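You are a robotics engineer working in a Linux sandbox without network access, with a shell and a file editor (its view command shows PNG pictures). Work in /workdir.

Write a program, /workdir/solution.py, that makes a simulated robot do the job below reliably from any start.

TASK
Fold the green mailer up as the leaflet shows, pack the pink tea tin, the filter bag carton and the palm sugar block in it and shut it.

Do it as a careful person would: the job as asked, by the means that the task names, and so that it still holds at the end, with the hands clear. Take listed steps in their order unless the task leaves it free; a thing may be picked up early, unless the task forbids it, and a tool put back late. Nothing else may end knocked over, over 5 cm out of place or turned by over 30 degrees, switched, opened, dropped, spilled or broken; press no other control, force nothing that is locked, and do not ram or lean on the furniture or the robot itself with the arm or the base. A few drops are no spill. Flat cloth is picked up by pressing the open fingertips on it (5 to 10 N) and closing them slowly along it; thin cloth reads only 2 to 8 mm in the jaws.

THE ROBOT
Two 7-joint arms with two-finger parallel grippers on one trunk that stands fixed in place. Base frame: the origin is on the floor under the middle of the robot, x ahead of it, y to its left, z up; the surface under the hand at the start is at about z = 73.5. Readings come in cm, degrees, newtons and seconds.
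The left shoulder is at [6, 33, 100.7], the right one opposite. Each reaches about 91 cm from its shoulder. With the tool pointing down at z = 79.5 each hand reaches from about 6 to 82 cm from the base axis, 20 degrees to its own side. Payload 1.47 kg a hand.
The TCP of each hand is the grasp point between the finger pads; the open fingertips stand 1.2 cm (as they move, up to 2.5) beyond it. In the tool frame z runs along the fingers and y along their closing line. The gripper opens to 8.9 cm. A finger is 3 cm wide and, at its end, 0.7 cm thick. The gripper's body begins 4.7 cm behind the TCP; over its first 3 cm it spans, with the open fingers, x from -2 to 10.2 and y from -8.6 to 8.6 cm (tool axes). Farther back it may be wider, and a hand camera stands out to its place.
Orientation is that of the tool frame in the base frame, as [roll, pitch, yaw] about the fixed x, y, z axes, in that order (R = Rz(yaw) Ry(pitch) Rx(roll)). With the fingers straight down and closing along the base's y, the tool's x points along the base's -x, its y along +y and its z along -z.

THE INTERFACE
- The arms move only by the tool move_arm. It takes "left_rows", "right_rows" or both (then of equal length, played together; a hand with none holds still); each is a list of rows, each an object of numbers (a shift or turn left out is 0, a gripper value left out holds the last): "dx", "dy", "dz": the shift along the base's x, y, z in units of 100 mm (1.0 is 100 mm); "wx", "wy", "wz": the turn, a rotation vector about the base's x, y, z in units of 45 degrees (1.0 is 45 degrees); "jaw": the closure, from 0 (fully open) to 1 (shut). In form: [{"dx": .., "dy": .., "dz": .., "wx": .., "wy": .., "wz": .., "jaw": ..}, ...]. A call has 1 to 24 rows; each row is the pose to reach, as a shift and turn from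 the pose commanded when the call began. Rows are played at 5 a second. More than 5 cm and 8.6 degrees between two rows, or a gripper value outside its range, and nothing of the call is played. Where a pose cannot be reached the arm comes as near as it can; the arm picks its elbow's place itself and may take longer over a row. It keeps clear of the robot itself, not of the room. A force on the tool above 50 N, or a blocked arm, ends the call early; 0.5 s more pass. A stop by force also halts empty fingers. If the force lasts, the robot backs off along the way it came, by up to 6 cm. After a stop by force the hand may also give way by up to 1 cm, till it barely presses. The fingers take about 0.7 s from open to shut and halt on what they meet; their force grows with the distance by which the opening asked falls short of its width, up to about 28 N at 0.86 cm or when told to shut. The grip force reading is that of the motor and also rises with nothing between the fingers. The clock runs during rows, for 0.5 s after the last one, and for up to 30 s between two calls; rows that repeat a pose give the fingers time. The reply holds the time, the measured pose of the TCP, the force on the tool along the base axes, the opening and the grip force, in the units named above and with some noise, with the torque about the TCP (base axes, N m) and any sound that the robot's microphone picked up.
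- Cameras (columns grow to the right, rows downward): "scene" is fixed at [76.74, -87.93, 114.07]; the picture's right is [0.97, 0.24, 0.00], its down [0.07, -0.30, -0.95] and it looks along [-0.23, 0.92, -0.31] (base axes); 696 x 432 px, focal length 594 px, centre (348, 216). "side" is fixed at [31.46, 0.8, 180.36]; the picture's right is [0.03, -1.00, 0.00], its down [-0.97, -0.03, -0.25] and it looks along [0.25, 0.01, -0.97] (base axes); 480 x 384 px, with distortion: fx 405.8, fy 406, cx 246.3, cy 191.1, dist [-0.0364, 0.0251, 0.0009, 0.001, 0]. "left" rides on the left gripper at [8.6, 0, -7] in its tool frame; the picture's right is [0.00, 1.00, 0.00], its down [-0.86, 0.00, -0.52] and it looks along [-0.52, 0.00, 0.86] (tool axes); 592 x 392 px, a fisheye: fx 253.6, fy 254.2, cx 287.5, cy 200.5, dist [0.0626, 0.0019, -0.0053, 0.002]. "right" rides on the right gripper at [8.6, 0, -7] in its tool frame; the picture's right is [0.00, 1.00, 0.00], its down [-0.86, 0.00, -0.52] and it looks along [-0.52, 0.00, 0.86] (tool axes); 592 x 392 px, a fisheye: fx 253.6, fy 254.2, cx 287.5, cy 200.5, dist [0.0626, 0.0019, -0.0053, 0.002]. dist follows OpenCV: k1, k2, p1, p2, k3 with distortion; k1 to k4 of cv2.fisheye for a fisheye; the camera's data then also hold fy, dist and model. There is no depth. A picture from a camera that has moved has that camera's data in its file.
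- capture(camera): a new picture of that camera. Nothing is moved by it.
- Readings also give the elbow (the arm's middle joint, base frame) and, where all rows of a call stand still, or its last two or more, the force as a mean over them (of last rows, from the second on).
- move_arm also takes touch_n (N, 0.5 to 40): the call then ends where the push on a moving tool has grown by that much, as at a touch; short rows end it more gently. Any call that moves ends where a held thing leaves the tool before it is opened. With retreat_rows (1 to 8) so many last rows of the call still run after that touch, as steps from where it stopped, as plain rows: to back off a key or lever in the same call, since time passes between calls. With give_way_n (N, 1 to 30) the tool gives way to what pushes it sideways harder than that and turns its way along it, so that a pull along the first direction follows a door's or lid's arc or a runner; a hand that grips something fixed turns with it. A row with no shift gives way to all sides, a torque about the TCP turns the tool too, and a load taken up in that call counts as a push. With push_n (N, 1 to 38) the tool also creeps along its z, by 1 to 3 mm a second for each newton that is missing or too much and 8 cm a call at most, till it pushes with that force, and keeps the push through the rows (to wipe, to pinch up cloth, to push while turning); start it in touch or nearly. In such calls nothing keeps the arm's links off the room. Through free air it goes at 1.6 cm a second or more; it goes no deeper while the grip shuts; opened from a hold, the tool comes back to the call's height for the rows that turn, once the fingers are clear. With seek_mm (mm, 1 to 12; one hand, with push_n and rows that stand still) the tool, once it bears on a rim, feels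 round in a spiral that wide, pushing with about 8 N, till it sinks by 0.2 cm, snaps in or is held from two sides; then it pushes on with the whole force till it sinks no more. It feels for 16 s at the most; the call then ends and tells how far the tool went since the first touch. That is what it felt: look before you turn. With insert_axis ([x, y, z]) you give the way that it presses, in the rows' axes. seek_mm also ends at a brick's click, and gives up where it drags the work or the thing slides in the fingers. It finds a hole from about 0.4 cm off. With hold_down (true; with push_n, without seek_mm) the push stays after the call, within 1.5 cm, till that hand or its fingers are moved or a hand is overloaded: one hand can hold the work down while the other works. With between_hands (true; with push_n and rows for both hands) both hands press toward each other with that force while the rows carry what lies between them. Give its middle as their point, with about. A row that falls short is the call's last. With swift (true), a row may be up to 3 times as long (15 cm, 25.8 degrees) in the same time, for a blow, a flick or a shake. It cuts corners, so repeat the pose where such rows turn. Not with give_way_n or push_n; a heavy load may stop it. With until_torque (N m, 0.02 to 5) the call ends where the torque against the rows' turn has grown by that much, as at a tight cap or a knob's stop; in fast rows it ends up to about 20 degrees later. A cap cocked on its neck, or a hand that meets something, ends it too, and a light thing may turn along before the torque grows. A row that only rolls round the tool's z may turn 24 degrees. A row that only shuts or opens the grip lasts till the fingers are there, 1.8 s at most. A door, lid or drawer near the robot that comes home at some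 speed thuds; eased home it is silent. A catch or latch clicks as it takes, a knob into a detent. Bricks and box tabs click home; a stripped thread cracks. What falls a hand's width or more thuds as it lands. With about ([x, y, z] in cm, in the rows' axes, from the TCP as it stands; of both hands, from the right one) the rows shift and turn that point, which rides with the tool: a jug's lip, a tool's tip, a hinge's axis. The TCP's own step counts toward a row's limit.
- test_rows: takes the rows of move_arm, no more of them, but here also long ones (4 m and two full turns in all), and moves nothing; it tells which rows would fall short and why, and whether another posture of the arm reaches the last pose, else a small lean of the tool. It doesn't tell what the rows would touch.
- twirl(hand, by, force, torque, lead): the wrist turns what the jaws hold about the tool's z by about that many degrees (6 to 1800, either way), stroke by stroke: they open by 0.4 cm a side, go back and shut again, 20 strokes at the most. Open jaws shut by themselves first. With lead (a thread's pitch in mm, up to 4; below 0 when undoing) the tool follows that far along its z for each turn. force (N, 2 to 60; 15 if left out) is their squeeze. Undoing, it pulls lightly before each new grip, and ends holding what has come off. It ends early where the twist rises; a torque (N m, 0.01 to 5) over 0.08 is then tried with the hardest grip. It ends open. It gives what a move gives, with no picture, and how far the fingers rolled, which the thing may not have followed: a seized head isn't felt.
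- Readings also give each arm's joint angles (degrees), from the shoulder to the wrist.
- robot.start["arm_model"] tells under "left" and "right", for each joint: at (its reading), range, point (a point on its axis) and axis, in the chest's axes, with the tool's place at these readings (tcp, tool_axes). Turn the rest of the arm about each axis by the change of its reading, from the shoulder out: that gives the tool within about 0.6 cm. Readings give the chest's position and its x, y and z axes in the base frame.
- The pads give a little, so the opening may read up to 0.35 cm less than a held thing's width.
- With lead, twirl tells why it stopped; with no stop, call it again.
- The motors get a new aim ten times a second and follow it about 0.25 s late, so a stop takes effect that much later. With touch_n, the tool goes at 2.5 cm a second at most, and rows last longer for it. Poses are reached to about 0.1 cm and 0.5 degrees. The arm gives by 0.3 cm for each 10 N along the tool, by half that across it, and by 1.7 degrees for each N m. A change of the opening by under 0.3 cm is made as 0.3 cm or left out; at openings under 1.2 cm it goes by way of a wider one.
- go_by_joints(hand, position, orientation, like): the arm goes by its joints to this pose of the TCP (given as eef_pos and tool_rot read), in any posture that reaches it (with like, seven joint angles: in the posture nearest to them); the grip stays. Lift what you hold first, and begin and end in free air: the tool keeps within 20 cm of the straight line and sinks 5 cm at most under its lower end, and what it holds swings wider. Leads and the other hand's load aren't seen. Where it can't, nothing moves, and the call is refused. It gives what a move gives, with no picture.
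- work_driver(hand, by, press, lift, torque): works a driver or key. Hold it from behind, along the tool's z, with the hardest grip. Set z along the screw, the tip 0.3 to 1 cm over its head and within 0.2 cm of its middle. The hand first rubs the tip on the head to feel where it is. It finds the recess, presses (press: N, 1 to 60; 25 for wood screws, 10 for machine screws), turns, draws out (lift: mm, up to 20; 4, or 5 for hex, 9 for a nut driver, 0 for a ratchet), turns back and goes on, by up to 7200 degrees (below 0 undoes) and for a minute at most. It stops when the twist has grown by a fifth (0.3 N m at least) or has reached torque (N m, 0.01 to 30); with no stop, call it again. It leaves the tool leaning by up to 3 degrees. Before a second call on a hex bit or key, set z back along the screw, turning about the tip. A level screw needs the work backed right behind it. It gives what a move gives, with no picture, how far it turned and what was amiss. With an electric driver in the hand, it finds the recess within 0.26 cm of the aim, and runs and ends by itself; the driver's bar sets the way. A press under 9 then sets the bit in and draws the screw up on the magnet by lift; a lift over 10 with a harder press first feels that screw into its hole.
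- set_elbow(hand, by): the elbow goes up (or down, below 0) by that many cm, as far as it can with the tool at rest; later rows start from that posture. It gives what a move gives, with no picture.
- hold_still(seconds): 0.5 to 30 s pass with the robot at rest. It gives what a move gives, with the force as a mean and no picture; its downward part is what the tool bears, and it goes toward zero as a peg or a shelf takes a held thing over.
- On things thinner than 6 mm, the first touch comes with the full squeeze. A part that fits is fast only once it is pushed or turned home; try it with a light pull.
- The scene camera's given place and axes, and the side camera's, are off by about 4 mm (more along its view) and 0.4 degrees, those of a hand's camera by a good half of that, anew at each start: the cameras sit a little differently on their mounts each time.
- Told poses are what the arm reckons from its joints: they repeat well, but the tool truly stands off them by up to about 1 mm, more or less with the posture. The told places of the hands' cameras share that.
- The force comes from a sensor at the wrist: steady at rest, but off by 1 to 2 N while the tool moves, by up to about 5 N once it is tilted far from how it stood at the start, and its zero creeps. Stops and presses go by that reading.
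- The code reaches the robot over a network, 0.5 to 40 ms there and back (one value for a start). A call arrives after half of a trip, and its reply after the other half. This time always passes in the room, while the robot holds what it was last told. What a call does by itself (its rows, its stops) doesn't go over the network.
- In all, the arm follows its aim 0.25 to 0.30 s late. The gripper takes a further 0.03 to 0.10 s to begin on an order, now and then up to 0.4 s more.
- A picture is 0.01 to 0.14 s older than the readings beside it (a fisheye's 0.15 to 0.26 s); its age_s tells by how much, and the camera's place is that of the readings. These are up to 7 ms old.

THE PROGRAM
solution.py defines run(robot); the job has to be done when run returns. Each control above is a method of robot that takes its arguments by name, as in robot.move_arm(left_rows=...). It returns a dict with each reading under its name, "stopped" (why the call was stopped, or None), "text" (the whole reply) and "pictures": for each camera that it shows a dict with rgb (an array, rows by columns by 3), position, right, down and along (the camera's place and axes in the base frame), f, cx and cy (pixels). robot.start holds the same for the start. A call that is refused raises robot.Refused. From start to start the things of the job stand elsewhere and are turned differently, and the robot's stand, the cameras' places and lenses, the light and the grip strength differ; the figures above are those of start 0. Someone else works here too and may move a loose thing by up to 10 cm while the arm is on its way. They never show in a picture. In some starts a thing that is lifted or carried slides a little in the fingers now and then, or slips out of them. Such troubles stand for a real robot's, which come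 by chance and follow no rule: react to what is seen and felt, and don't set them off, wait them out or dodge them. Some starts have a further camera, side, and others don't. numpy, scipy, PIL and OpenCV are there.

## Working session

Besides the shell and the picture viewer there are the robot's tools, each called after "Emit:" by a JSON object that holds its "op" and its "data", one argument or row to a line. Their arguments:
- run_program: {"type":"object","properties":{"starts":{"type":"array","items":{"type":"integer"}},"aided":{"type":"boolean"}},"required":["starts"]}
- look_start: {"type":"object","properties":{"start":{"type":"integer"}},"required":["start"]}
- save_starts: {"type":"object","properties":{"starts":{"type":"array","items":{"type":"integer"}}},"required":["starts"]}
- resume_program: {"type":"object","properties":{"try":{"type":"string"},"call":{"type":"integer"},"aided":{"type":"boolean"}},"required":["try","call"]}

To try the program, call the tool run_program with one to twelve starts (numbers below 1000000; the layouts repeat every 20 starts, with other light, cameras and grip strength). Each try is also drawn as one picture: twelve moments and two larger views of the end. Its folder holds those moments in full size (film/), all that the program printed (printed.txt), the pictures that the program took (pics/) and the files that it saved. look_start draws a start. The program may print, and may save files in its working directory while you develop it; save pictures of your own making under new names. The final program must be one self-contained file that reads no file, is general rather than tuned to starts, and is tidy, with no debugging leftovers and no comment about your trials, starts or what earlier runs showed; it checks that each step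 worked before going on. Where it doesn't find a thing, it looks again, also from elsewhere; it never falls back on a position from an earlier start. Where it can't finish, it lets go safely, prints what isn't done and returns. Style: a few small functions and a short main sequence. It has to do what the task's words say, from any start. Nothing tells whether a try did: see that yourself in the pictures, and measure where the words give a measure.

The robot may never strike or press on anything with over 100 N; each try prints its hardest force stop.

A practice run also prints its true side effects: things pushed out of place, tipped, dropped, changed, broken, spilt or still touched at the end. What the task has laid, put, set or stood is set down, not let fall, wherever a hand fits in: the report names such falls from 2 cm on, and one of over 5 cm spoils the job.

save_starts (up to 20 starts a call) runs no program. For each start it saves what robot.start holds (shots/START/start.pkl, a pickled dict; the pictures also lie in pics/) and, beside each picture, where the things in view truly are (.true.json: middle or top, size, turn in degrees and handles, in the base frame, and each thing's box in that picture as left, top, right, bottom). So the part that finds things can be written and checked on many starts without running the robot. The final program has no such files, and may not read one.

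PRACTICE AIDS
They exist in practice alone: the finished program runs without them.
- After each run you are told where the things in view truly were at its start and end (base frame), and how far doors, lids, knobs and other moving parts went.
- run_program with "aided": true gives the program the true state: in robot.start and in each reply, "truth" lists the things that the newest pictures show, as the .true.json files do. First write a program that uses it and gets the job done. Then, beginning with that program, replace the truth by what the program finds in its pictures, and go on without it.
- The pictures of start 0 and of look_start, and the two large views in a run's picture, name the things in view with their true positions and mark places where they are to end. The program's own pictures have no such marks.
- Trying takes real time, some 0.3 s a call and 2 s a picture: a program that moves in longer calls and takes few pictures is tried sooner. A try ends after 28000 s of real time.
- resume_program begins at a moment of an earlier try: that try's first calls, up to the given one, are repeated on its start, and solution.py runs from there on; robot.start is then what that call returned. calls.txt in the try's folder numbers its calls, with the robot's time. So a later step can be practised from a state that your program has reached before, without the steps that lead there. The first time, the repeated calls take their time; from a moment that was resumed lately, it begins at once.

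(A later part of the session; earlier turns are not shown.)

```bash
cd /workdir; cat src/a_geom.py src/c_arms.py
```

```text
"""Folds a die-cut mailer, packs three goods in it and shuts it, with two arms and their hand cameras.

Lengths are in cm and angles in degrees. A frame is [x, y, yaw, z]. The mailer's frame lies under the middle of its
base, with u along the front wall and v toward the lid. A hand's pose is [u, v, z, heading, lean_u, lean_v, gap]:
the point between the fingertips, the side its camera is on, where the wrist leans to, and the opening of the jaws.
"""
import re

import cv2
import numpy as np
from scipy.spatial.transform import Rotation

HANDS = ('left', 'right')
TABLE = 73.5
OPEN = 8.9
CARD = 0.3
GOODS = {
    'palm sugar block': dict(size=(6, 4, 1.8), label=(5.1, 3.3), pink=False, across=1, off=0, lean=0, slot=(-3.0, 0.3), home=(-5.6, 0.3)),
    'pink tea tin': dict(size=(7.5, 5, 2), label=(6.4, 4.2), pink=True, across=0, off=1.5, lean=12, slot=(1.3, 3.0), home=(1.3, 3.0)),
    'filter bag carton': dict(size=(7, 4.8, 1.8), label=(7, 4.8), pink=False, across=0, off=0, lean=0, slot=(1.3, -2.3), home=(1.3, -2.3))}


# ---------------------------------------------------------------- geometry

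def sin(angle):
    return np.sin(np.radians(angle))


def cos(angle):
    return np.cos(np.radians(angle))


def wrap(angle):
    return (angle + 180) % 360 - 180


def bearing(vector):
    return np.degrees(np.arctan2(vector[1], vector[0]))


def turned(points, angle):
    return np.asarray(points, float)[..., :2] @ [[cos(angle), sin(angle)], [-sin(angle), cos(angle)]]


def placed(points, frame):
    """Points of a frame, in the robot's base frame."""
    return np.c_[turned(points, frame[2]) + frame[:2], points[:, 2] + frame[3]]


def dense(corners, spacing=0.8):
    """Evenly spread points along a closed outline."""
    corners = np.array(corners, float)
    return np.vstack([np.linspace(a, b, int(np.linalg.norm(b - a) / spacing) + 1, endpoint=False)
                      for a, b in zip(corners, np.roll(corners, -1, 0))])


def die_cut():
    """The panels of the flat mailer, parents first: name -> (parent, point on its crease, way out, outline)."""
    def both(half):
        return half + [(-u, v) for u, v in half[::-1]]
    panels = {
        'base': (None, (0, 0), 0, both([(9.3, -5.9), (9.3, 5.9)])),
        'front': ('base', (0, -5.9), -90, both([(0.6, -11.3), (1.3, -12.2), (9, -12.2), (9, -5.9)])),
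        'back': ('base', (0, 5.9), 90, both([(9, 5.9), (9, 12.2)])),
        'lid': ('back', (0, 12.2), 90, both([(8.2, 12.2), (8.2, 23.67)])),
        'tuck': ('lid', (0, 23.67), 90, both([(7.7, 23.67), (7.7, 27.5), (7.1, 28.7), (6, 29.3)]))}
    ear = [(9, 6.1), (13.9, 6.1), (14.3, 6.6), (14.3, 10.4), (12, 11.75), (9, 12)]
    wing = [(8.2, 12.4), (9.5, 12.7), (11, 13.7), (12.5, 15.4), (13.6, 17.3), (13.6, 21), (8.2, 22.85)]
    for side, hand in zip((-1, 1), HANDS):
        for name, parent, outline in (
                ('front ear', 'front', [(u, -v) for u, v in ear]), ('back ear', 'back', ear), ('wing', 'lid', wing),
                ('outer', 'base', [(9.3, -5.9), (15.63, -5.9), (15.63, 5.9), (9.3, 5.9)]),
                ('top', f'{hand} outer', [(15.63, -5.5), (16.3, -5.5), (16.3, 5.5), (15.63, 5.5)]),
                ('inner', f'{hand} top', [(16.3, -5.5), (22.4, -5.2), (22.4, 5.2), (16.3, 5.5)])):
            panels[f'{hand} {name}'] = (parent, (side * outline[0][0], 0), 90 - 90 * side, np.array(outline) * [side, 1])
    return {name: (*panel[:3], dense(panel[3])) for name, panel in panels.items()}


PANELS = die_cut()


def mailer(state, eye):
    """The outline of each panel's face that is turned to the eye, for a state that holds the frame and the folds."""
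    frame = state['frame']
    faces, poses = [], {None: (Rotation.from_euler('z', frame[2], degrees=True).as_matrix(), np.r_[frame[:2], frame[3] + CARD / 2])}
    for name, (parent, crease, out, outline) in PANELS.items():
        axes, origin = poses[parent]
        fold = cv2.Rodrigues(np.array([sin(out), -cos(out), 0]) * np.radians(state.get(name, 0)))[0]
        axes, origin = poses[name] = axes @ fold, origin + axes @ (np.eye(3) - fold)[:, :2] @ crease
        faces.append(origin + outline @ axes[:, :2].T + axes[:, 2] * np.tanh((eye - origin) @ axes[:, 2]) * CARD / 2)
    return faces


# ---------------------------------------------------------------- moving

class Trouble(Exception):
    """A step cannot go on as planned."""


def closure(gap):
    """The jaw value for an opening, from the gripper's linkage."""
    jaws = np.linspace(1, 0, 51)
    return float(np.interp(gap, 1.8 + 7.093 * np.cos(0.85 * jaws) - 8.408 * np.sin(0.85 * jaws), jaws)) if gap > 0 else 1.0


def tip_reach(gap):
    """How far the fingertips stand beyond the TCP."""
    angle = 0.85 * closure(gap)
    return 1.2 + 3.5465 * np.sin(angle) + 4.2039 * (np.cos(angle) - 1)


def leaning(lean):
    return Rotation.from_rotvec([-lean[1], lean[0], 0], degrees=True)


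def tcp_of(pose):
    turn = leaning(pose[4:6]) * Rotation.from_euler('xz', [180, pose[3]], degrees=True)
    return pose[:3] - turn.apply([0, 0, tip_reach(pose[6])]), turn


def pose_of(tcp, turn, gap):
    up = -turn.apply([0, 0, 1])
    lean = turned([np.degrees(np.arccos(min(up[2], 1))), 0], bearing(up))
    return np.r_[tcp - up * tip_reach(gap), bearing((leaning(lean).inv() * turn).apply([1, 0, 0])), lean, gap]


def to_base(pose, frame):
    return np.r_[turned(pose[:2], frame[2]) + frame[:2], pose[2] + frame[3], pose[3] + frame[2], turned(pose[4:6], frame[2]), pose[6]]


def to_frame(pose, frame):
    return np.r_[turned(pose[:2] - frame[:2], -frame[2]), pose[2] - frame[3], pose[3] - frame[2], turned(pose[4:6], -frame[2]), pose[6]]


def but(pose, **changes):
    """The pose with entries set (z=..) or shifted (dz=..)."""
    pose, names = np.array(pose, float), ['u', 'v', 'z', 'heading', 'lean_u', 'lean_v', 'gap']
    for name, value in changes.items():
        if name in names:
            pose[names.index(name)] = value
        else:
            pose[names.index(name[1:])] += value
    return pose


def swung(pose, turn, about):
    """The pose turned about a point by a rotation vector."""
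    tcp, axes = tcp_of(np.array(pose, float))
    swing = Rotation.from_rotvec(turn, degrees=True)
    return pose_of(swing.apply(tcp - about) + about, swing * axes, pose[6])


def sided(hand, pose):
    """A pose written for the mailer's right side, on that hand's own side."""
    pose = np.array(pose, float)
    return pose if hand == 'right' else pose * [-1, 1, 1, -1, -1, 1, 1] + [0, 0, 0, 180, 0, 0, 0]


def other(hand):
    return HANDS[hand == 'left']


class Arms:
    """Moves the hands through poses that are given in the current frame."""

    def __init__(self, robot, frame):
        self.robot, self.frame, self.reply, self.heard = robot, frame, robot.start, ''
        self.shoulder = {hand: np.array(robot.start['chest position'][:2]) + [6, y] for hand, y in zip(HANDS, (33, -33))}
        self.gap = {hand: self.reply[hand + '_opening'] for hand in HANDS}
        self.aims, self.gripped, self.greys = {}, {}, {}
        self.sync(*HANDS)

    def call(self, name, **arguments):
        try:
            self.reply = {**self.reply, 'stopped': None, **getattr(self.robot, name)(**arguments)}
        except self.robot.Refused as refusal:
            raise Trouble(f'the robot refused a call: {refusal}')
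        self.heard += self.reply['text']
        return self.reply

    def sync(self, *hands):
        """Takes the measured poses as those that further moves start from."""
        for hand in hands:
            self.aims[hand] = self.measured(hand)

    def measured(self, hand):
        turn = Rotation.from_euler('xyz', self.reply[hand + '_tool_rot'], degrees=True)
        pose = pose_of(np.array(self.reply[hand + '_eef_pos']), turn, self.gap[hand])
        roll = self.reply[hand + '_joint angles'][6] * (1 if hand == 'left' else -1)
        near = bearing(pose[:2] - self.shoulder[hand]) + roll
        return but(pose, heading=near + wrap(pose[3] - near))

    def at(self, hand):
        return to_frame(self.measured(hand), self.frame)

    def aim(self, hand):
        return to_frame(self.aims[hand], self.frame)

    def within(self, frame, pose):
        """A pose of another frame, in the current one."""
        return to_frame(to_base(pose, frame), self.frame)

    def force(self, hand):
        force = self.reply[hand + '_force']
        return np.r_[turned(force, -self.frame[2]), force[2]]

    def waypoints(self, hand, path):
        """The path in the base frame, turning the way round in which the wrist stays within its range."""
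        points = [self.aims[hand]]
        for pose in path:
            pose = to_base(np.array(pose, float), self.frame)
            near = points[-1][3] if abs(wrap(pose[3] - points[-1][3])) < 25 else bearing(pose[:2] - self.shoulder[hand])
            points.append(but(pose, heading=near + wrap(pose[3] - near)))
        return points

    def rows(self, hand, poses):
        start, start_turn = tcp_of(self.aims[hand])
        rows = []
        for pose in poses:
            tcp, turn = tcp_of(pose)
            values = np.r_[(tcp - start) / 10, (turn * start_turn.inv()).as_rotvec(degrees=True) / 45]
            rows.append(dict(zip(('dx', 'dy', 'dz', 'wx', 'wy', 'wz'), values.tolist())))
            if pose[6] != self.gripped.get(hand):
                rows[-1]['jaw'], self.gripped[hand] = closure(pose[6]), None
        self.aims[hand], self.gap[hand] = poses[-1], poses[-1][6]
        return rows

    def move(self, paths, step=4.0, turn=8.0, **options):
        """Plays a path for each given hand, in step. Returns False if a touch ends it; other stops are trouble."""
        points = {hand: self.waypoints(hand, path) for hand, path in paths.items()}
        poses = {hand: [] for hand in paths}
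        for i in range(1, max(map(len, points.values()))):
            legs = {hand: (p[min(i, len(p)) - 1], p[min(i, len(p) - 1)]) for hand, p in points.items()}
            count = max(max(np.linalg.norm((b - a)[:3]) / step, np.linalg.norm((b - a)[3:6]) / turn, abs(b - a)[6] / 2.3, 1) for a, b in legs.values())
            for hand, (a, b) in legs.items():
                poses[hand].extend(np.linspace(a, b, int(np.ceil(count - 1e-6)) + 1)[1:])
        for first in range(0, len(poses[hand]), 24):
            reply = self.call('move_arm', **{hand + '_rows': self.rows(hand, poses[hand][first:first + 24]) for hand in paths}, **options)
            stop = reply['stopped'] or ''.join(re.findall('out of reach.*', reply['text']))
            if stop:
                row = first + int((re.findall(r'row (\d+)', stop) + [1])[0]) - 1
                self.gap.update({hand: poses[hand][row][6] for hand in paths})
            if stop or 'push_n' in options:
                self.sync(*paths)
            if 'left the tool' in stop:
                return self.move({hand: [to_frame(pose, self.frame) for pose in poses[hand][row:]] for hand in paths}, step, turn, **options)
            if reply['stopped'] and 'touch_n' in options:
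                return False
            if stop:
                raise Trouble(f'a move fell short: {stop}')
        return True

    def go(self, hand, *path, **options):
        return self.move({hand: path}, **options)

    def wait(self, seconds):
        self.call('hold_still', seconds=seconds)

    def grip(self, hand):
        """Shuts the jaws with the arm at rest; returns the width of what they hold."""
        self.call('move_arm', **{hand + '_rows': [{'jaw': 1}] * 2})
        self.gap[hand] = self.gripped[hand] = self.reply[hand + '_opening']
        self.aims[hand] = but(pose_of(*tcp_of(self.aims[hand]), self.gap[hand]), heading=self.aims[hand][3])
        return self.gap[hand]

    def reachable(self, hand, pose):
        """The upright pose in the base frame, drawn toward the shoulder as far as the arm's length asks."""
        pose = to_base(np.array(pose, float), self.frame)
        out = pose[:2] - self.shoulder[hand]
        longest = np.sqrt(70 ** 2 - (pose[2] - self.frame[3]) ** 2) + 0.4 * max(-pose[4:6] @ out / np.linalg.norm(out), 0)
        return np.r_[self.shoulder[hand] + out * min(1, longest / np.linalg.norm(out)), pose[2:]]

    def rise(self, *hands, z=28):
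        """Lifts the hands, at first straight up."""
        self.sync(*hands)
        paths = {hand: [to_frame(self.reachable(hand, but(self.at(hand), z=height)), self.frame) for height in (max(self.at(hand)[2], 8), z)]
                 for hand in hands if self.at(hand)[2] < z - 1}
        if paths:
            self.move(paths)

    def enter(self, hand, u, v, heading, z=28):
        """Brings the raised hand upright over a place, with the arm in its plain elbow-up posture."""
        pose = self.reachable(hand, [u, v, z, heading, 0, 0, self.gap[hand]])
        tcp, turn = tcp_of(pose)
        sign, out = -1 if hand == 'left' else 1, bearing(pose[:2] - self.shoulder[hand])
        self.call('go_by_joints', hand=hand, position=tcp.tolist(), orientation=turn.as_euler('xyz', degrees=True).tolist(),
                  like=[sign * out, 0, 0, 110, 0, 75, float(-sign * wrap(pose[3] - out))])
        self.sync(hand)

    def hold(self, hand, pose, force):
        """Presses down at a pose and keeps the press while the other hand works."""
        self.go(hand, but(pose, dz=3), but(pose, dz=0.5))
        self.go(hand, *[self.aim(hand)] * 3, push_n=force, hold_down=True, insert_axis=[0, 0, -1])

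    def unhold(self, hand):
        self.sync(hand)
        self.go(hand, but(self.at(hand), dz=2), step=1)

    def view(self, hand):
        picture = self.call('capture', camera=hand)['pictures'][hand]
        if hand not in self.greys:
            self.greys[hand] = table_colour(picture)
        (tcp, turn), gap = tcp_of(self.measured(hand)), self.reply[hand + '_opening']
        finger = np.array([(x, gap / 2 + y, tip_reach(gap) + z) for x in (-1.8, 1.8) for y, z in ((-0.2, 0.2), (0.9, 0.2), (-0.7, -6), (4.5, -6))])
        return View(hand, picture, self.greys[hand], [tcp + turn.apply(finger * [1, side, 1]) for side in (-1, 1)])


class Job(Arms):
    """The arms, with what is known of the cameras, the table and the mailer."""

    def __init__(self, robot):
        super().__init__(robot, np.array([50, 15, 0, TABLE]))
        self.mounts = {hand: np.zeros(6) for hand in HANDS}
        self.play = {hand: np.full(6, 0.25) for hand in HANDS}
        self.folds, self.seen, self.room, self.views = {}, {}, {}, []

    def state(self, **changes):
        return {**self.mounts, **self.folds, 'frame': self.frame, **changes}

    def locate(self, *hands, unsure=(), anywhere=False):
        """Finds the mailer in new pictures and measures its folds; returns how far it was from where it was thought to be."""
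        self.views = views = [self.view(hand) for hand in hands]
        spread = {'frame': np.array([1, 1, 3, 0]), **self.play, **{name: 3 for name in self.folds}}
        starts = [self.frame, rough_frame(views, self.state(), *((36, range(0, 360, 8)) if anywhere else (12, range(-30, 31, 6))))]
        seen, share = max((fit(views, 'green', mailer, self.state(frame=start), spread) for start in starts), key=lambda result: result[1])
        for name in unsure:
            self.folds[name] = max(range(0, 112, 3), key=lambda angle: coverage(views, {**seen, name: angle}))
            seen, share = fit(views, 'green', mailer, self.state(frame=seen['frame']), {**spread, name: 6})
        self.share = share
        if share < 0.6:
            raise Trouble('the mailer is not seen')
        shift = seen['frame'] - self.frame
        self.frame, self.seen = np.r_[seen['frame'][:2], wrap(seen['frame'][2]), seen['frame'][3]], seen
        return np.linalg.norm(shift[:2]) + abs(wrap(shift[2])) / 4

    def confirm(self, *hands):
        """A last look before touching."""
        if self.locate(*hands) > 2:
            raise Trouble('the mailer has been moved')
```

```bash
cd /workdir; cat src/e_walls.py; cat dev/f3.py dev/f2.py dev/spy.py dev/mk2.sh dev/lgn.sh
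```

```text
# ---------------------------------------------------------------- front and back wall

def stand_by(job, left, right, unsure=()):
    """Raises both hands, brings them over the given places (u, v, heading) and looks at the mailer."""
    job.rise(*HANDS)
    for hand, place in zip(HANDS, (left, right)):
        job.enter(hand, *place)
    job.locate(*HANDS, unsure=unsure)


def presser(u, v, heading):
    """Open fingers on flat card, leaning away so that the other hand has room."""
    return np.r_[u, v, CARD + 1.55 * sin(25), heading, turned([25, 0], heading), OPEN]


def under(crease, heading, angle, radius, lean):
    """The closed fingers bearing from outside on a wall that stands at an angle."""
    out = turned([1, 0], heading)
    return np.r_[crease + out * (radius * cos(angle) + 0.15 * sin(angle) + 1.55 * cos(lean)),
                 0.15 + radius * sin(angle) - 0.15 * cos(angle) - 1.55 * sin(lean), heading, out * lean, 0]


def lean_on_edge(job, hand, point, heading, force, gap=0):
    """Feels the table beside an edge of the flat card, then presses the fingers' side against the edge."""
    out = turned([1, 0], heading)
    pose = np.r_[point + out * 2.5, 4, heading, 0, 0, gap]
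    job.go(hand, pose, but(pose, z=0.6))
    job.go(hand, but(pose, z=-0.6), step=0.2, touch_n=2)
    floor = job.at(hand)[2]
    job.go(hand, *[but(pose, z=floor + 0.12)] * 2)
    if job.go(hand, np.r_[point + out * 0.5, floor + 0.12, pose[3:]], step=0.15, touch_n=2):
        raise Trouble('the edge of the card is not felt')
    pose = np.r_[job.at(hand)[:2] + out * 0.1, floor - 0.03, pose[3:]]
    job.go(hand, pose)
    missing = force
    for _ in range(5):
        pose[:2] -= out * missing / 13
        job.go(hand, pose, pose, pose, step=0.4)
        missing = force - job.force(hand)[:2] @ out
        if missing < 0.07 * force:
            break
    return pose


def check_fold(job, name, least, *hands):
    job.locate(*hands, unsure=[name])
    if job.seen[name] < least:
        raise Trouble(f'the {name} panel does not stay up')


def raise_front(job):
    """Lifts the front wall's edge by friction, gets under it and bends it well past upright, as it springs back."""
    stand_by(job, (-2.5, 14, 90), (-2.5, -16, -90), unsure=['front'])
    job.move({'left': [[-2.5, 6, 12, 90, 0, 25, OPEN]], 'right': [[-2.5, -17, 14, -90, 0, 0, 0]]})
    job.hold('left', presser(-2.5, 2.7, 90), 28)
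    job.confirm('right')
    if job.seen['front'] < 20:
        pose, angles = lean_on_edge(job, 'right', np.array([-2.5, -12.2]), -90, 15.5), np.arange(4, 69, 4)
        ease = np.interp(angles, [20, 45, 70], [0, 0.2, 0.5])
        job.go('right', *[but(pose, dv=6.3 * (1 - cos(a)) - e, dz=6.3 * sin(a) + 0.05 - 0.7 * e) for a, e in zip(angles, ease)])
        job.go('right', but(job.aim('right'), dv=-1.2, dz=0.7), but(job.aim('right'), dv=-6), step=1)
        job.folds['front'] = 33
        check_fold(job, 'front', 18, *HANDS)
    arc = [under(np.array([-2.5, -5.9]), -90, a, np.interp(a, [90, 130], [4.3, 5.2]), 25)
           for a in (*np.linspace(25, 140, 11), 146, 152, 157, 135, 120, 105, 97, 90, 83, 70)]
    job.go('right', but(arc[0], dv=-3.5), *arc[:14])
    job.wait(6)
    job.go('right', *arc[14:], but(arc[-1], dv=-3, dz=6))
    job.unhold('left')
    job.folds.update({'front': 90, 'left front ear': -15, 'right front ear': -15})
    job.rise(*HANDS)
    check_fold(job, 'front', 80, *HANDS)


def pry_lid(job):
    """Lifts the tuck's edge a little by friction with one finger, then slips the other finger under it as a ramp."""
    pose = but(lean_on_edge(job, 'left', np.array([-3.2, 29.5]), 96, 5, gap=3), dv=-0.3, dz=3.7)
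    job.go('left', pose, step=0.6)
    corner = pose[:3] + [*turned([-1.55, 2.1], 96), 0]
    dipped = swung(pose, [0, 20, 0], corner)
    ramp = swung(dipped, [-30, 0, 0], corner)
    job.go('left', dipped, ramp, swung(ramp, -10 * np.array([0, sin(30), cos(30)]), corner), turn=5)


def raise_back(job):
    """Does the same with the back wall, which is lifted by way of the lid."""
    stand_by(job, (-5, 28, 96), (-18, -2, 180), unsure=['back'])
    job.move({'left': [[-3.5, 34, 14, 96, 0, 0, 3]], 'right': [but(presser(-17.5, 0, 180), dz=12)]})
    job.hold('right', presser(-17.5, 0, 180), 22)
    job.confirm('left')
    job.folds.setdefault('lid', 0)
    crease = np.array([-3, 5.9])
    arc = [under(crease, 90, a, np.interp(a, [10, 50, 90, 105, 118, 130], [22.4, 21, 21, 15, 9, 5.2]), np.interp(a, [60, 100], [35, 25]))
           for a in (5.5, *range(10, 91, 10), 97, 105, 112, 118, 124, 130, 138, 144, 150, 155, 160)]
    if job.seen['back'] + 0.7 * job.seen.get('lid', 0) < 8:
        pry_lid(job)
    else:
        job.go('left', but(arc[0], dv=4, dz=5), but(arc[0], dv=3.5), arc[0])
    job.go('left', *arc[1:3])
    check_fold(job, 'back', 6, *HANDS)
    job.go('left', *arc[3:])
    job.wait(6)
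    arc = [under(crease, 90, a, 5.2, 30) for a in (140, 128, 116, 108, 101, 95, 90, 85, 80)]
    job.go('left', *arc, but(arc[-1], dv=6, dz=6))
    job.unhold('right')
    job.folds.update({'back': 89, 'left back ear': -15, 'right back ear': -15})
    job.rise(*HANDS)
    check_fold(job, 'back', 80, *HANDS)


# ---------------------------------------------------------------- side walls

BACK_EAR = [(19, 2, 10, 40, 0), (18, 11, 5, 40, 7), (13.6, 11, 1.7, 40, 7), (13.6, 6.9, 1.7, 40, 7), (13.5, 5, 1.7, 39, 0),
            (12.9, 3.4, 1.8, 37, -8), (10.8, 2.3, 2.3, 36, -17), (8, 2.8, 2.8, 26, -18), (6.4, 3.8, 3, 20, -20), (6.1, 4.3, 3, 18, -22)]
BACK_EAR_OUT = [(6.6, 3.5, 3, 20, -20), (8, 2.6, 3, 22, -18), (9.8, 2.2, 3, 22, -18), (11.5, 2, 3, 22, -16), (12.5, 0, 8, 20, -8)]
FRONT_EAR = [(13.6, -10.8, 8, 8, 0)] + [(u, v, 2.3, 8, 0) for u, v in (
    (13.6, -10.8), (14, -6.5), (13.6, -4), (12.2, -2.4), (9.6, -1.9), (7.8, -2.2), (6.8, -2.9))]
FRONT_EAR_OUT = [(7.8, -2.2, 2.3, 8, 0), (9.6, -1.9, 2.3, 8, 0), (11.5, -1.9, 2.3, 8, 0), (13, -2, 8, 8, 0)]
ROLL = [(19.9, 4.8, 25, -15, 0), (18.2, 7, 20, -20, 0), (15.8, 9, 12, -25, 1.5), (13.5, 10, 5, -28, 3.5), (12, 9.8, 3, -28, 4.5),
        (10.2, 9.5, 0, -28, 5), (8.5, 8.3, 0, -28, 5), (8, 7, 0, -28, 5), (7.8, 6, 0, -28, 5), (7.5, 4.8, 0, -28, 4.8), (7.5, 3.2, 0, -28, 4.4)]


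def grip_front(job, hand, pose):
    """Takes the upright front wall between the jaws."""
    pose = but(pose, gap=4)
    job.go(hand, but(pose, z=12, dv=-1), but(pose, z=9, dv=-1))
    job.confirm(*HANDS)
    job.go(hand, but(pose, z=7.5, dv=-1), but(pose, dv=-0.6), but(pose, gap=0), but(pose, gap=0))
    job.sync(hand)


def let_go(job, hand):
    job.sync(hand)
    pose = but(job.at(hand), gap=3.5)
    job.go(hand, pose, pose, but(pose, z=10))


def steady(job, hand):
    """Holds the mailer by its front wall, leaning out of the other hand's way."""
    grip_front(job, hand, sided(hand, [4, -6, 3.2, 0, 25, 0, 0]))
    job.locate(*HANDS)


def slide(job, goal):
    """Slides the mailer by its front wall: away from the board first, then round, then home."""
    if is_at(job, goal):
        return
    overview(job)
    job.enter('left', -3, -8, 0)
    grip_front(job, 'left', [-3, -6, 3.2, 0, 0, 0, 0])
    held, start = but(job.at('left'), dz=0.1), job.frame
    aside = np.r_[start[0], max(start[1], goal[1]), goal[2] + wrap(start[2] - goal[2]), start[3]]
    frames = [*np.linspace(aside, np.r_[min(start[0], goal[0]), aside[1], goal[2:]], 12), goal]
    job.go('left', *[job.within(frame, held) for frame in frames], step=2.5)
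    job.frame = goal
    let_go(job, 'left')


def side_place(job):
    """Where the sides are rolled: lid away from the robot, the right flap clear of the board."""
    room = job.room
    return np.array([max(min(48, room['far'] - 18), room['near'] + 8), max(room['board'] + 28, 15), -90, job.frame[3]])


def fold_ear(job, hand, way_in, way_out):
    """Sweeps an ear round, well past square, with the closed fingers low, where the wall behind it does not give."""
    way_in, way_out = ([sided(hand, [u, v, z, 0, *lean, 0]) for u, v, z, *lean in way] for way in (way_in, way_out))
    job.go(hand, *way_in[:3])
    job.go(hand, *way_in[3:], step=2.5)
    job.wait(4)
    job.go(hand, *way_out, step=2)


def right_back_wall(job, hand):
    """Pushes the back wall upright again, from behind the wing, so that its ear lies low enough for the roll."""
    arc = [[12, 5.9 + 14 * cos(a) + 1.7 / sin(a), 14 * sin(a), 90, 45, 0, 0] for a in (62, 70, 78, 84, 89, 93, 93, 91, 88, 85, 81, 77)]
    path = [[19, 0, 12, 90, 45, 0, 0], but(arc[0], du=7), *arc, but(arc[-1], du=7), [21, 0, 12, 45, 30, 0, 0]]
    job.go(hand, *[sided(hand, pose) for pose in path])


def roll_side(job, hand):
    """Gets under the side flap while the other hand tips the box, and rolls it over the ears."""
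    def at(u, z, lean_u=0, lean_v=-28, gap=0):
        return sided(hand, [u, 0, z, 90, lean_u, lean_v, gap])
    side, held = 1 if hand == 'right' else -1, job.aim(other(hand))
    u, z = turned([held[0] + 9.3 * side, held[2]], 7.5 * side)
    job.move({hand: [at(25.5, 7, 30, -10), at(25, 1.3, 30, -10)], other(hand): [held, but(held, u=u - 9.3 * side, z=z, dlean_u=-7.5 * side)]})
    job.go(hand, at(21.7, 1.4, 30, -10), step=1.5)
    job.move({hand: [at(21.1, 2.6, 30, -10)], other(hand): [held]}, turn=3)
    job.go(hand, *[at(*point) for point in ROLL[:7]], step=1.5)
    if not job.go(hand, *[at(*point) for point in ROLL[7:]], step=1.5, touch_n=25):
        raise Trouble('the inner wall does not go down')
    job.heard = ''
    job.go(hand, at(7.5, 1.8, gap=4.4), *[at(min(9.575 - gap / 2, 9), 1.8, gap=gap) for gap in (3.5, 3, 2.6, 2.2, 1.9, 1.6, 1.3, 1.1, 0, 0)], step=1)
    job.go(hand, at(8.97, 1.8, gap=3), at(8.97, 1.8, gap=3), but(at(8.97, 9.5, gap=3), v=-1), at(8.7, 9), at(8.7, 7.9))
    job.go(hand, at(8.7, 6.9), step=0.2)
    job.go(hand, but(at(9, 10), v=-3))
    job.folds.update({f'{hand} outer': 90, f'{hand} top': 81, f'{hand} inner': 99})
    if 'click' not in job.heard:
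        raise Trouble(f'the tabs of the {hand} wall did not click home')


def take_sides(job, hand, place):
    """Brings the working hand over a place on its own side, and has the other one hold the front wall."""
    places = {hand: place, other(hand): (8, -7, 0)}
    stand_by(job, *[sided(h, [*places[h][:2], 0, places[h][2], 0, 0, 0])[[0, 1, 3]] for h in HANDS])
    steady(job, other(hand))


def close_side(job, hand):
    slide(job, side_place(job))
    take_sides(job, hand, (18, -4, 0))
    fold_ear(job, hand, BACK_EAR, BACK_EAR_OUT)
    fold_ear(job, hand, FRONT_EAR, FRONT_EAR_OUT)
    job.folds.update({f'{hand} front ear': 90, f'{hand} back ear': 90})
    if f'{other(hand)} outer' not in job.folds:
        right_back_wall(job, hand)
    job.locate(*HANDS)
    roll_side(job, hand)
    let_go(job, other(hand))


def run(robot):
    job = resumed(robot, '056_start17', 187, 185); job.gripped = {}
    job.locate(*HANDS)
    _go = job.go
    def go(h, *P, **k):
        for i, p in enumerate(P):
            r = _go(h, p, **k); F = job.force(h); job.call('capture', camera=h)
            print('  ', COUNT[0], _f(np.array(p)[[0, 2, 6]], 1), 'F', _f(F, 1), 'open', job.reply[h + '_opening'], *[TRUE[f'right {n}']['now'] for n in ('outer wall', 'wall top', 'inner wall', 'front ear', 'back ear')], 'hold', _f(job.force('left'), 1))
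        return r
    job.go = go
    guarded(job, lambda: roll_side(job, 'right'))
def run(robot):
    job = Job(robot); job.share = 0
    try:
        survey(job); print({k: np.round(v, 1).tolist() for k, v in job.room.items()}); line_up(job); FRESH.clear(); calibrate(job); print('cal', round(job.share, 2), versus(job), {h: job.mounts[h].round(2).tolist() for h in HANDS})
        raise_front(job); raise_back(job); close_side(job, 'left'); close_side(job, 'right')
        for name in GOODS: pack(job, name)
        crease_tuck(job); fold_wing(job, 'right'); fold_wing(job, 'left'); shut(job)
    except Trouble:
        for c in ('scene', 'left', 'right'): robot.capture(camera=c)
        show(job, 'stop')
    except Exception: print(traceback.format_exc()[-600:])


# ---- development overlay
import builtins, traceback, pickle
def print(*a):
    with open('log.txt', 'a') as f: f.write(' '.join(str(x) for x in a) + '\n')
TRUE = {}; FRESH = set(); COUNT = [0]
NAMES = {'front': 'front wall', 'back': 'back wall', 'lid': 'lid', 'tuck': 'tuck flap'}
for _h in HANDS:
    for _a, _b in (('front ear', 'front ear'), ('back ear', 'back ear'), ('wing', 'lid wing'), ('outer', 'outer wall'), ('top', 'wall top'), ('inner', 'inner wall')): NAMES[f'{_h} {_a}'] = f'{_h} {_b}'
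def _ab(k): return k if ' ' not in k else ''.join(w[0] for w in k.split()).upper()
_vinit = View.__init__
def _vi(s, *a): _vinit(s, *a); s.args = a
View.__init__ = _vi
_call = Arms.call
def call(s, name, **kw):
    r = _call(s, name, **kw); COUNT[0] += 1
    for t in r.get('truth') or []:
        TRUE[t['name'].replace('green mailer ', '')] = t; FRESH.add(t['name'].replace('green mailer ', ''))
    for l in r['text'].split('\n'):
        if not l.startswith(('left_', 'right_', 'time', 'chest', 'taken', 'stops so far')) and 'joints allow' not in l and 'as much as was asked' not in l and 'touch' not in l:
            print('   !', COUNT[0], name, l[:170])
    return r
Arms.call = call
def _f(v, n=2): return ','.join(f'{x:.{n}f}' for x in v)
def versus(s):
    m = TRUE.get('green mailer'); o = ''
    if m and 'green mailer' in FRESH: o = f"err[{_f(turned(s.frame[:2] - m['centre'][:2], -s.frame[2]))} {wrap(s.frame[2] - m['yaw']):.1f}]" + (f" tilt{m['tilt']}" if m['tilt'] else '')
    for k, n in NAMES.items():
        t = TRUE[n]['now'] if n in FRESH else None; e = s.seen.get(k, 0)
        if k in getattr(s, 'tell', ()) or (t is not None and abs(t - e) > 5): o += f" {_ab(k)}={e:.0f}/{t}"
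    return o
_locate = Job.locate
def locate(s, *hands, **kw):
    FRESH.clear(); s.tell = kw.get('unsure', ()); who = traceback.extract_stack()[-2].name
    try: return _locate(s, *hands, **kw)
    finally:
        print(f"#{COUNT[0]} {s.reply['time']:.0f}s {who} [{_f(s.frame[:3], 1)}] q{s.share:.2f} {versus(s)}")
        pickle.dump({**{k: v for k, v in s.__dict__.items() if k not in ('robot', 'views') and not callable(v)}, 'shots': [v.args for v in s.views], 'reply': {k: v for k, v in s.reply.items() if k != 'pictures'}, 'truth': TRUE}, open(f'st_{COUNT[0]:03d}.pkl', 'wb'))
Job.locate = locate
def show(s, tag, hands=HANDS):
    print(f"#{COUNT[0]} {s.reply['time']:.0f}s {tag}", *[f"{h[0].upper()}[{_f(s.at(h)[:3])}] F[{_f(s.force(h), 1)}]" for h in hands])
_init = Trouble.__init__
def _tinit(s, *a):
    _init(s, *a); print('   TROUBLE', COUNT[0], a[0][:200], [f.name for f in traceback.extract_stack()[-5:-1]])
Trouble.__init__ = _tinit
_find_good = find_good
def find_good(view, state, good, around, reach):
    f = _find_good(view, state, good, around, reach); n = [k for k in GOODS if GOODS[k] is good][0]; t = TRUE.get(n)
    print(f'#{COUNT[0]} good', n[:6], 'none' if f is None else _f(np.r_[f[:2] - t['centre'][:2], wrap(2 * (f[2] - t['yaw'])) / 2, f[3] - t['foot_top_z'][0]], 1) if t else 'seen', t and (t['centre'], t['tilt']))
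    return f
def resumed(robot, run, call, count=None):
    import glob
    S = pickle.load(open(glob.glob(f'/workdir/runs/{run}/st_{call:03d}.pkl')[0], 'rb')); TRUE.update(S.pop('truth')); S.pop('shots', 0); COUNT[0] = count or call
    robot.start = {**S.get('reply', {}), 'chest position': [0, 0, 100.7], **robot.start}
    job = Job(robot); job.__dict__.update(S); job.share = 0
    return job
def folds(job, tag, *names):
    FRESH.clear()
    for c in ('scene', 'left'): job.call('capture', camera=c)
    print('  ', tag, *[f"{_ab(k)}={TRUE[NAMES[k]]['now']}" for k in names if NAMES[k] in FRESH])
def guarded(job, work):
    try: work()
    except Trouble:
        for c in ('scene', 'left', 'right'): job.robot.capture(camera=c)
        show(job, 'stop')
    except Exception: print(traceback.format_exc()[-600:])
#!/bin/bash
cd /workdir; cat src/[a-z]_*.py "$@" > solution.py; python3 -m py_compile solution.py; date +%T
#!/bin/bash
cd /workdir; date +%T; for d in $(ls -d runs/* | sort -V | tail -${1:-1}); do echo "== $d"; cat $d/log.txt 2>/dev/null | grep -E "${2:-.}" | cut -c1-${3:-200}; done
```

```bash
cd /workdir; cat src/b_see.py src/d_cage.py
```

```text
# ---------------------------------------------------------------- seeing

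def table_colour(picture):
    """The colour in which a camera shows the grey table."""
    rgb = cv2.GaussianBlur(picture['rgb'].astype(np.float32), (0, 0), 0.8) + 4
    tint = np.log(rgb[..., 1:2] / rgb[..., ::2])
    dull = (np.abs(tint - 0.05).max(-1) < 0.2) & (rgb[..., 1] > 50)
    return np.median(rgb[dull & (np.abs(tint - np.median(tint[dull], 0)).max(-1) < 0.06)], 0)


class View:
    """A hand camera's picture, as maps of how well each pixel fits a colour."""

    def __init__(self, hand, picture, table, fingers):
        self.hand = hand
        self.eye = np.array(picture['position'], float)
        self.axes = np.array([picture['right'], picture['down'], picture['along']], float)
        self.focal, self.centre = np.array([picture['f'], picture['fy']]), np.array([picture['cx'], picture['cy']])
        self.lens = np.r_[picture['dist'][::-1], 1]
        red, green, blue = np.moveaxis((cv2.GaussianBlur(picture['rgb'].astype(np.float32), (0, 0), 0.8) + 4) / table, -1, 0)
        over_red, over_blue = np.log(green / red), np.log(green / blue)
        rows, columns = (np.indices(red.shape) - self.centre[::-1, None, None]) / self.focal[0]
        hidden = (rows > 0.6) | (np.hypot(rows, columns) > 1.12)
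        hidden |= filled([cv2.convexHull(self.pixels(finger, np.zeros(6)).astype(np.float32)) for finger in fingers], red.shape) > 0
        self.green = np.where(hidden, np.nan, np.minimum(over_red / 0.37, over_blue / 0.24).clip(0, 1))
        self.cover = np.nan_to_num(self.green - 0.45)
        self.pale = np.log(np.minimum(np.minimum(red, green), blue))
        self.pink = np.minimum(-over_red / 0.6, -over_blue / 0.25).clip(0, 1)
        self.wood = np.minimum(-over_red / 0.2, (over_blue + 0.3 * over_red) / 0.15).clip(0, 1)
        self.grey = np.minimum((green - 0.2) / 0.3, (0.25 - np.hypot(over_red, over_blue)) / 0.2).clip(0, 1)

    def pixels(self, points, mount):
        """Where points appear; mount is the shift and turn by which the camera sits off its told place."""
        ray = (points - self.eye) @ self.axes.T - mount[:3]
        ray = ray + np.cross(np.radians(mount[3:]), ray)
        aside = np.hypot(ray[..., 0], ray[..., 1]) + 1e-9
        angle = np.minimum(np.arctan2(aside, ray[..., 2]), 1.5)
        return self.centre + self.focal * ray[..., :2] * (angle * np.polyval(self.lens, angle ** 2) / aside)[..., None]


def sample(image, pixels, outside=0.0):
    return cv2.remap(image, pixels.astype(np.float32), None, cv2.INTER_LINEAR, borderValue=outside)


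def filled(outlines, shape):
    mask = np.zeros(shape, np.uint8)
    for outline in outlines:
        cv2.fillPoly(mask, [np.round(outline * 16).astype(np.int32)], 1, shift=4)
    return mask.astype(np.float32)


def plan_grid(centre, reach, cell, z):
    steps = np.arange(-reach, reach + cell / 2, cell)
    return np.dstack([*np.meshgrid(centre[0] + steps, centre[1] + steps), np.full((len(steps),) * 2, z)])


def rough_frame(views, state, reach, yaws):
    """The frame within reach of the given one in which the mailer covers the most green."""
    frame, cell, half, found = state['frame'], 0.5, 50, []
    plans = [sample(view.cover, view.pixels(plan_grid(frame, half + reach, cell, frame[3]), state[view.hand]))
             for view in views]
    for yaw in frame[2] + np.array(yaws):
        score = 0
        for view, plan in zip(views, plans):
            shadows = [view.eye[:2] + (face - view.eye)[:, :2] * (view.eye[2] - frame[3]) / np.maximum(view.eye[2] - face[:, 2:], 1)
                       for face in mailer({**state, 'frame': [*frame[:2], yaw, frame[3]]}, view.eye)]
            score = score + cv2.matchTemplate(plan, filled([(s - frame[:2] + half) / cell for s in shadows], (201, 201)), cv2.TM_CCORR)
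        _, best, _, at = cv2.minMaxLoc(score)
        found.append((best, *(frame[:2] + np.array(at) * cell - reach), yaw, frame[3]))
    return np.array(max(found)[1:])


def coverage(views, state):
    """How well the mailer's silhouette covers the green and spares the rest."""
    return sum((view.cover * filled([view.pixels(face, state[view.hand]) for face in mailer(state, view.eye)], view.cover.shape)).sum()
               for view in views)


def outline_edges(image, outlines, reach):
    """For the visible points of the silhouette: their index, outward normal, weight, and how far out the colour ends (or nan)."""
    pixels = np.vstack(outlines)
    along = np.vstack([np.roll(o, -1, 0) - np.roll(o, 1, 0) for o in outlines])
    spacing = np.linalg.norm(along, axis=1) / 2 + 1e-9
    normal = turned(along / spacing[:, None] / 2, 90)
    across = sample(filled(outlines, image.shape) + 0 * image, pixels[:, None] + normal[:, None] * [[-2.5], [2.5]], np.nan)
    index = np.flatnonzero(np.abs(across[:, 0] - across[:, 1]) > 0.9)
    if not len(index):
        return index, normal[index], np.zeros(0), np.zeros(0)
    normal = normal[index] * np.sign(across[index, :1] - across[index, 1:])
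    steps = np.arange(-reach - 2, reach + 2.1, 0.25)
    profile = sample(image, pixels[index, None] + normal[:, None] * steps[:, None], np.nan)
    drop = np.nan_to_num(np.minimum(profile[:, :-16], profile[:, 4:-12]) - np.maximum(profile[:, 12:-4], profile[:, 16:]))
    slope = np.nan_to_num(profile[:, 5:-11] - profile[:, 11:-5]) * (drop > 0.25) * (1 - 0.3 * np.abs(steps[8:-8]) / reach)
    return index, normal, np.minimum(spacing[index] / 5, 1), np.where(slope.max(1) > 0.15, steps[8:-8][slope.argmax(1)], np.nan)


def fit(views, colour, shape, state, spread):
    """Refines those entries of the state (frame, folds, camera mounts) whose spread is given, so that the shape meets the edges of the colour.

    Returns the new state and the share of the silhouette at which an edge is seen.
    """
    cuts = np.cumsum([np.size(s) for s in spread.values()])

    def changed(x):
        return {**state, **{key: state.get(key, 0) + (part * s).reshape(np.shape(s))
                            for (key, s), part in zip(spread.items(), np.split(x, cuts))}}

    def outlines(view, now):
        faces = shape(now, view.eye)
        return np.split(view.pixels(np.vstack(faces), now[view.hand]), np.cumsum([len(f) for f in faces])[:-1])

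    x, unit = np.zeros(cuts[-1]), np.eye(cuts[-1])
    for reach in (14, 10, 7, 5, 3, 3, 3):
        matrix, pull, hits, total = unit.copy(), -x, 0, 5
        for view in views:
            drawn = outlines(view, changed(x))
            index, normal, weight, offset = outline_edges(getattr(view, colour), drawn, reach)
            slopes = np.array([((np.vstack(outlines(view, changed(x + 0.01 * e))) - np.vstack(drawn))[index] * normal).sum(1) / 0.01 for e in unit])
            weighted = slopes * np.nan_to_num(0.3 * weight / (1 + (3 * offset / reach) ** 2))
            matrix, pull = matrix + weighted @ slopes.T, pull + weighted @ np.nan_to_num(offset)
            hits, total = hits + weight @ (np.abs(offset) < 2.5), total + weight.sum()
        x = x + np.linalg.solve(matrix, pull)
    return changed(x), hits / total


def blobs(mask, grid, least):
    """The patches of at least that area in a plan, as (area, corners of the convex hull), largest first."""
    contours, _ = cv2.findContours(mask.astype(np.uint8), cv2.RETR_LIST, cv2.CHAIN_APPROX_SIMPLE)
    hulls = [grid[hull[:, 0, 1], hull[:, 0, 0], :2].astype(np.float32) for hull in map(cv2.convexHull, contours)]
    return sorted([(cv2.contourArea(hull), hull) for hull in hulls if cv2.contourArea(hull) >= least], key=lambda blob: -blob[0])


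def map_table(views, state):
    """The x of the table's near edge, the x at which the leaflet begins, the y at which the board ends and the board's middle."""
    frame = state['frame']
    grid = plan_grid((60, 5), 55, 0.5, frame[3])
    x, y = grid[..., 0], grid[..., 1]
    plans = {name: np.max([cv2.blur(np.nan_to_num(sample(getattr(view, name), view.pixels(grid, state[view.hand]))), (3, 3)) for view in views], 0) > 0.6
             for name in ('grey', 'green', 'wood')}
    bare = ((plans['grey'] | plans['green'] | plans['wood'])[np.abs(y[:, 0] - 10) < 35].mean(0) < 0.6) & (x[0] < frame[0])
    near = x[0, bare].max(initial=15)
    blank = filled([(face[:, :2] - grid[0, 0, :2]) / 0.5 for face in mailer(state, views[0].eye)], x.shape)
    pictures = blobs(plans['green'] & (cv2.dilate(blank, np.ones((9, 9))) == 0) & (x > frame[0]) & (y > -15), grid, 8)
    boards = blobs(plans['wood'] & (x > near) & (np.abs(y) < 45), grid, 80)
    if boards:
        return dict(near=near, far=min([hull[:, 0].min() - 3 for _, hull in pictures], default=110),
                    board=boards[0][1][:, 1].max(), middle=cv2.minAreaRect(boards[0][1])[0])


def find_good(view, state, good, around, reach):
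    """The frame of a good that lies within reach of a frame, found by its pale label, or None."""
    size, height = np.array(good['label']), good['size'][2]
    grid = plan_grid(around, reach + 6, 0.12, around[3] + height)
    pale = sample(view.pale, view.pixels(grid, state[view.hand]), -2)
    mask = pale > cv2.GaussianBlur(cv2.dilate(pale, np.ones((21, 21))), (0, 0), 6) - 0.32
    mask = cv2.morphologyEx(cv2.morphologyEx(mask.astype(np.uint8), cv2.MORPH_CLOSE, np.ones((3, 3))), cv2.MORPH_OPEN, np.ones((3, 3)))
    rim = dense([size / 2 * corner for corner in ((1, 1), (-1, 1), (-1, -1), (1, -1))], 0.3)
    rim, found = np.c_[rim, np.full(len(rim), height)], []
    for _, hull in blobs(mask, grid, 0.6 * size.prod()):
        middle, sides, yaw = cv2.minAreaRect(hull)
        frame = np.r_[middle, yaw + 90 * (sides[1] > sides[0]), around[3]]
        border = sample(view.pink, view.pixels(placed(rim * [*(1 + 0.5 / size), 1], frame), state[view.hand])[None]).mean()
        if np.abs(np.sort(sides)[::-1] / size - 1).max() < 0.2 and (border > 0.25) == good['pink']:
            now, share = fit([view], 'pale', lambda now, eye: [placed(rim, now['frame'])], {**state, 'frame': frame}, {'frame': np.array([1, 1, 10, 0])})
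            found.append((share - abs(now['frame'][3] - around[3]) / 10, *now['frame']))
    return np.array(max(found)[1:]) if found and max(found)[0] > 0.5 else None


# ---------------------------------------------------------------- lining up the flat blank

FLAT = np.c_[np.vstack([panel[3] for panel in PANELS.values()]), np.zeros(sum(len(panel[3]) for panel in PANELS.values()))]
MIDDLE = np.array([0, 6.5])
CAGES = [np.array(pair) * [side, 1] for side in (-1, 1) for pair in ([(14.3, 5.9), (-14.3, -5.9)], [(8.2, 22.85), (-14.3, -5.9)])]


def clear_spot(room, middle, yaw, z):
    """The frame of the flat blank with its middle as near the given point as the board and the leaflet allow."""
    spread = turned(FLAT[:, :2] - MIDDLE, yaw)
    x = min(max(middle[0], 19 - spread[:, 0].min()), room['far'] - 1.5 - spread[:, 0].max())
    y = max(middle[1], room['board'] + 2 - spread[:, 1].min())
    return np.r_[[x, y] - turned(MIDDLE, yaw), yaw, z]


def can_cage(arms, corners, frame):
    """Whether the left and the right hand reach these corners without crossing."""
    tips = turned(corners + np.sign(corners) * 1.2, frame[2]) + frame[:2]
    lines = [np.linspace(arms.shoulder[hand], tip, 12) for hand, tip in zip(HANDS, tips)]
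    return all(24 < np.linalg.norm(line[-1] - line[0]) < 69 for line in lines) and np.linalg.norm(lines[0][:, None] - lines[1], axis=2).min() > 18


def plan_stroke(arms, room, goal):
    """The corners for the two hands and the frames to push the blank through that bring it nearest to the goal."""
    frame, plans = arms.frame, []
    start, end = (f[:2] + turned(MIDDLE, f[2]) for f in (frame, goal))
    turn = wrap(goal[2] - frame[2])
    shares = np.linspace(0, 1, int(abs(turn) / 4 + np.linalg.norm(end - start) / 2) + 2)
    for nearer in (0, 3, 6):
        spots = [clear_spot(room, start + (end - start) * k - [nearer * sin(180 * k), 0], frame[2] + turn * k, frame[3]) for k in shares]
        way = [spot for spot in [frame, np.r_[frame[0], spots[0][1:]], *spots] if abs(spot[2] - frame[2]) < 100]
        for corners in CAGES + [pair[::-1] for pair in CAGES]:
            frames = way[:([can_cage(arms, corners, spot) for spot in way] + [False]).index(False)]
            if len(frames) > 3:
                overhang = max(room['near'] + 1 - (turned(corners, f[2])[:, 0].min() + f[0]) for f in frames)
                left_over = abs(wrap(goal[2] - frames[-1][2])) + 2 * np.linalg.norm(goal[:2] - frames[-1][:2])
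                plans.append((left_over + max(overhang, 0) + nearer / 10, corners, frames))
    if not plans:
        raise Trouble('the hands cannot reach two corners of the blank')
    return min(plans, key=lambda plan: plan[0])[1:]


def overview(job, shift=0):
    """Parks the hands high on their own sides of the table, with the cameras looking inward, and finds the mailer."""
    job.rise(*HANDS)
    for hand, y, heading in zip(HANDS, (34, -20), (90, -90)):
        pose = to_frame(np.array([50 + shift, y + shift, 0, heading, 0, 0, 0]), job.frame)
        job.enter(hand, *pose[[0, 1, 3]], z=38)
    job.locate(*HANDS, anywhere=True)


def survey(job):
    """Finds the blank, the table's edge, the leaflet and the board."""
    for shift in (0, -8, 8):
        try:
            overview(job, shift)
        except Trouble:
            continue
        job.room = map_table(job.views, job.state())
        if job.room:
            return
    raise Trouble('the mailer and the order board are not both seen')


def push_blank(job, corners, frames):
    """Sets a closed gripper into each of two opposite inner corners of the blank and steers it through the frames."""
    snug, loose, midway = {}, {}, frames[len(frames) // 2]
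    for hand, corner, aside in zip(HANDS, corners, (55, -55)):
        heading = 90 * round((bearing(turned(corner, midway[2]) + midway[:2] - job.shoulder[hand]) + aside - midway[2]) / 90)
        tip = corner + np.sign(corner) * ((1.75, 0.85) if heading % 180 == 0 else (0.85, 1.75))
        snug[hand], loose[hand] = (np.r_[tip + np.sign(corner) * room, 0.1, heading, 0, 0, 0] for room in (0, 0.8))
        job.enter(hand, *loose[hand][[0, 1, 3]], z=22)
    job.move({hand: [but(loose[hand], z=10), but(loose[hand], z=3)] for hand in HANDS})
    job.confirm(*HANDS)
    job.move({hand: [but(loose[hand], z=1), loose[hand], loose[hand], snug[hand]] for hand in HANDS}, step=1)
    job.move({hand: [job.within(frame, snug[hand]) for frame in frames[1:]] for hand in HANDS}, step=1.5)
    job.frame = frames[-1]
    job.move({hand: [snug[hand], but((snug[hand] + loose[hand]) / 2, z=1), but(loose[hand], z=3)] for hand in HANDS}, step=1)


def is_at(job, goal):
    return abs(job.frame[0] - goal[0]) < 1.6 and abs(job.frame[1] - goal[1]) < 2.5 and abs(wrap(job.frame[2] - goal[2])) < 6


def wall_place(job):
    """Where the front and back walls are raised: lid to the left, the near flap on the table."""
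    return np.array([max(min(52, job.room['far'] - 25), job.room['near'] + 21), max(job.room['board'] + 18, 10), 0, job.frame[3]])


def line_up(job):
    for _ in range(6):
        if is_at(job, wall_place(job)):
            return
        push_blank(job, *plan_stroke(job, job.room, wall_place(job)))
        overview(job)
    raise Trouble('the blank does not line up')


def calibrate(job):
    """Learns how each camera sits on its hand, from views of the flat blank with the hands turned three ways."""
    job.enter('left', -3, 22, 90)
    job.enter('right', -3, -14, -90)
    views, poses = [], {hand: job.aim(hand) for hand in HANDS}
    for turn in (-100, -50, 0, 40):
        job.move({hand: [but(poses[hand], dheading=turn * sign, z=22, gap=OPEN)] * 2 for hand, sign in zip(HANDS, (1, -1))})
        views += [job.view(hand) for hand in HANDS]
    seen, share = fit(views, 'green', mailer, job.state(), {'frame': np.array([1, 1, 3, 0]), **job.play})
    job.share = share
    if share < 0.7:
        raise Trouble('the views of the blank do not agree')
    job.frame, job.mounts, job.play = seen['frame'], {hand: seen[hand] for hand in HANDS}, {}
```

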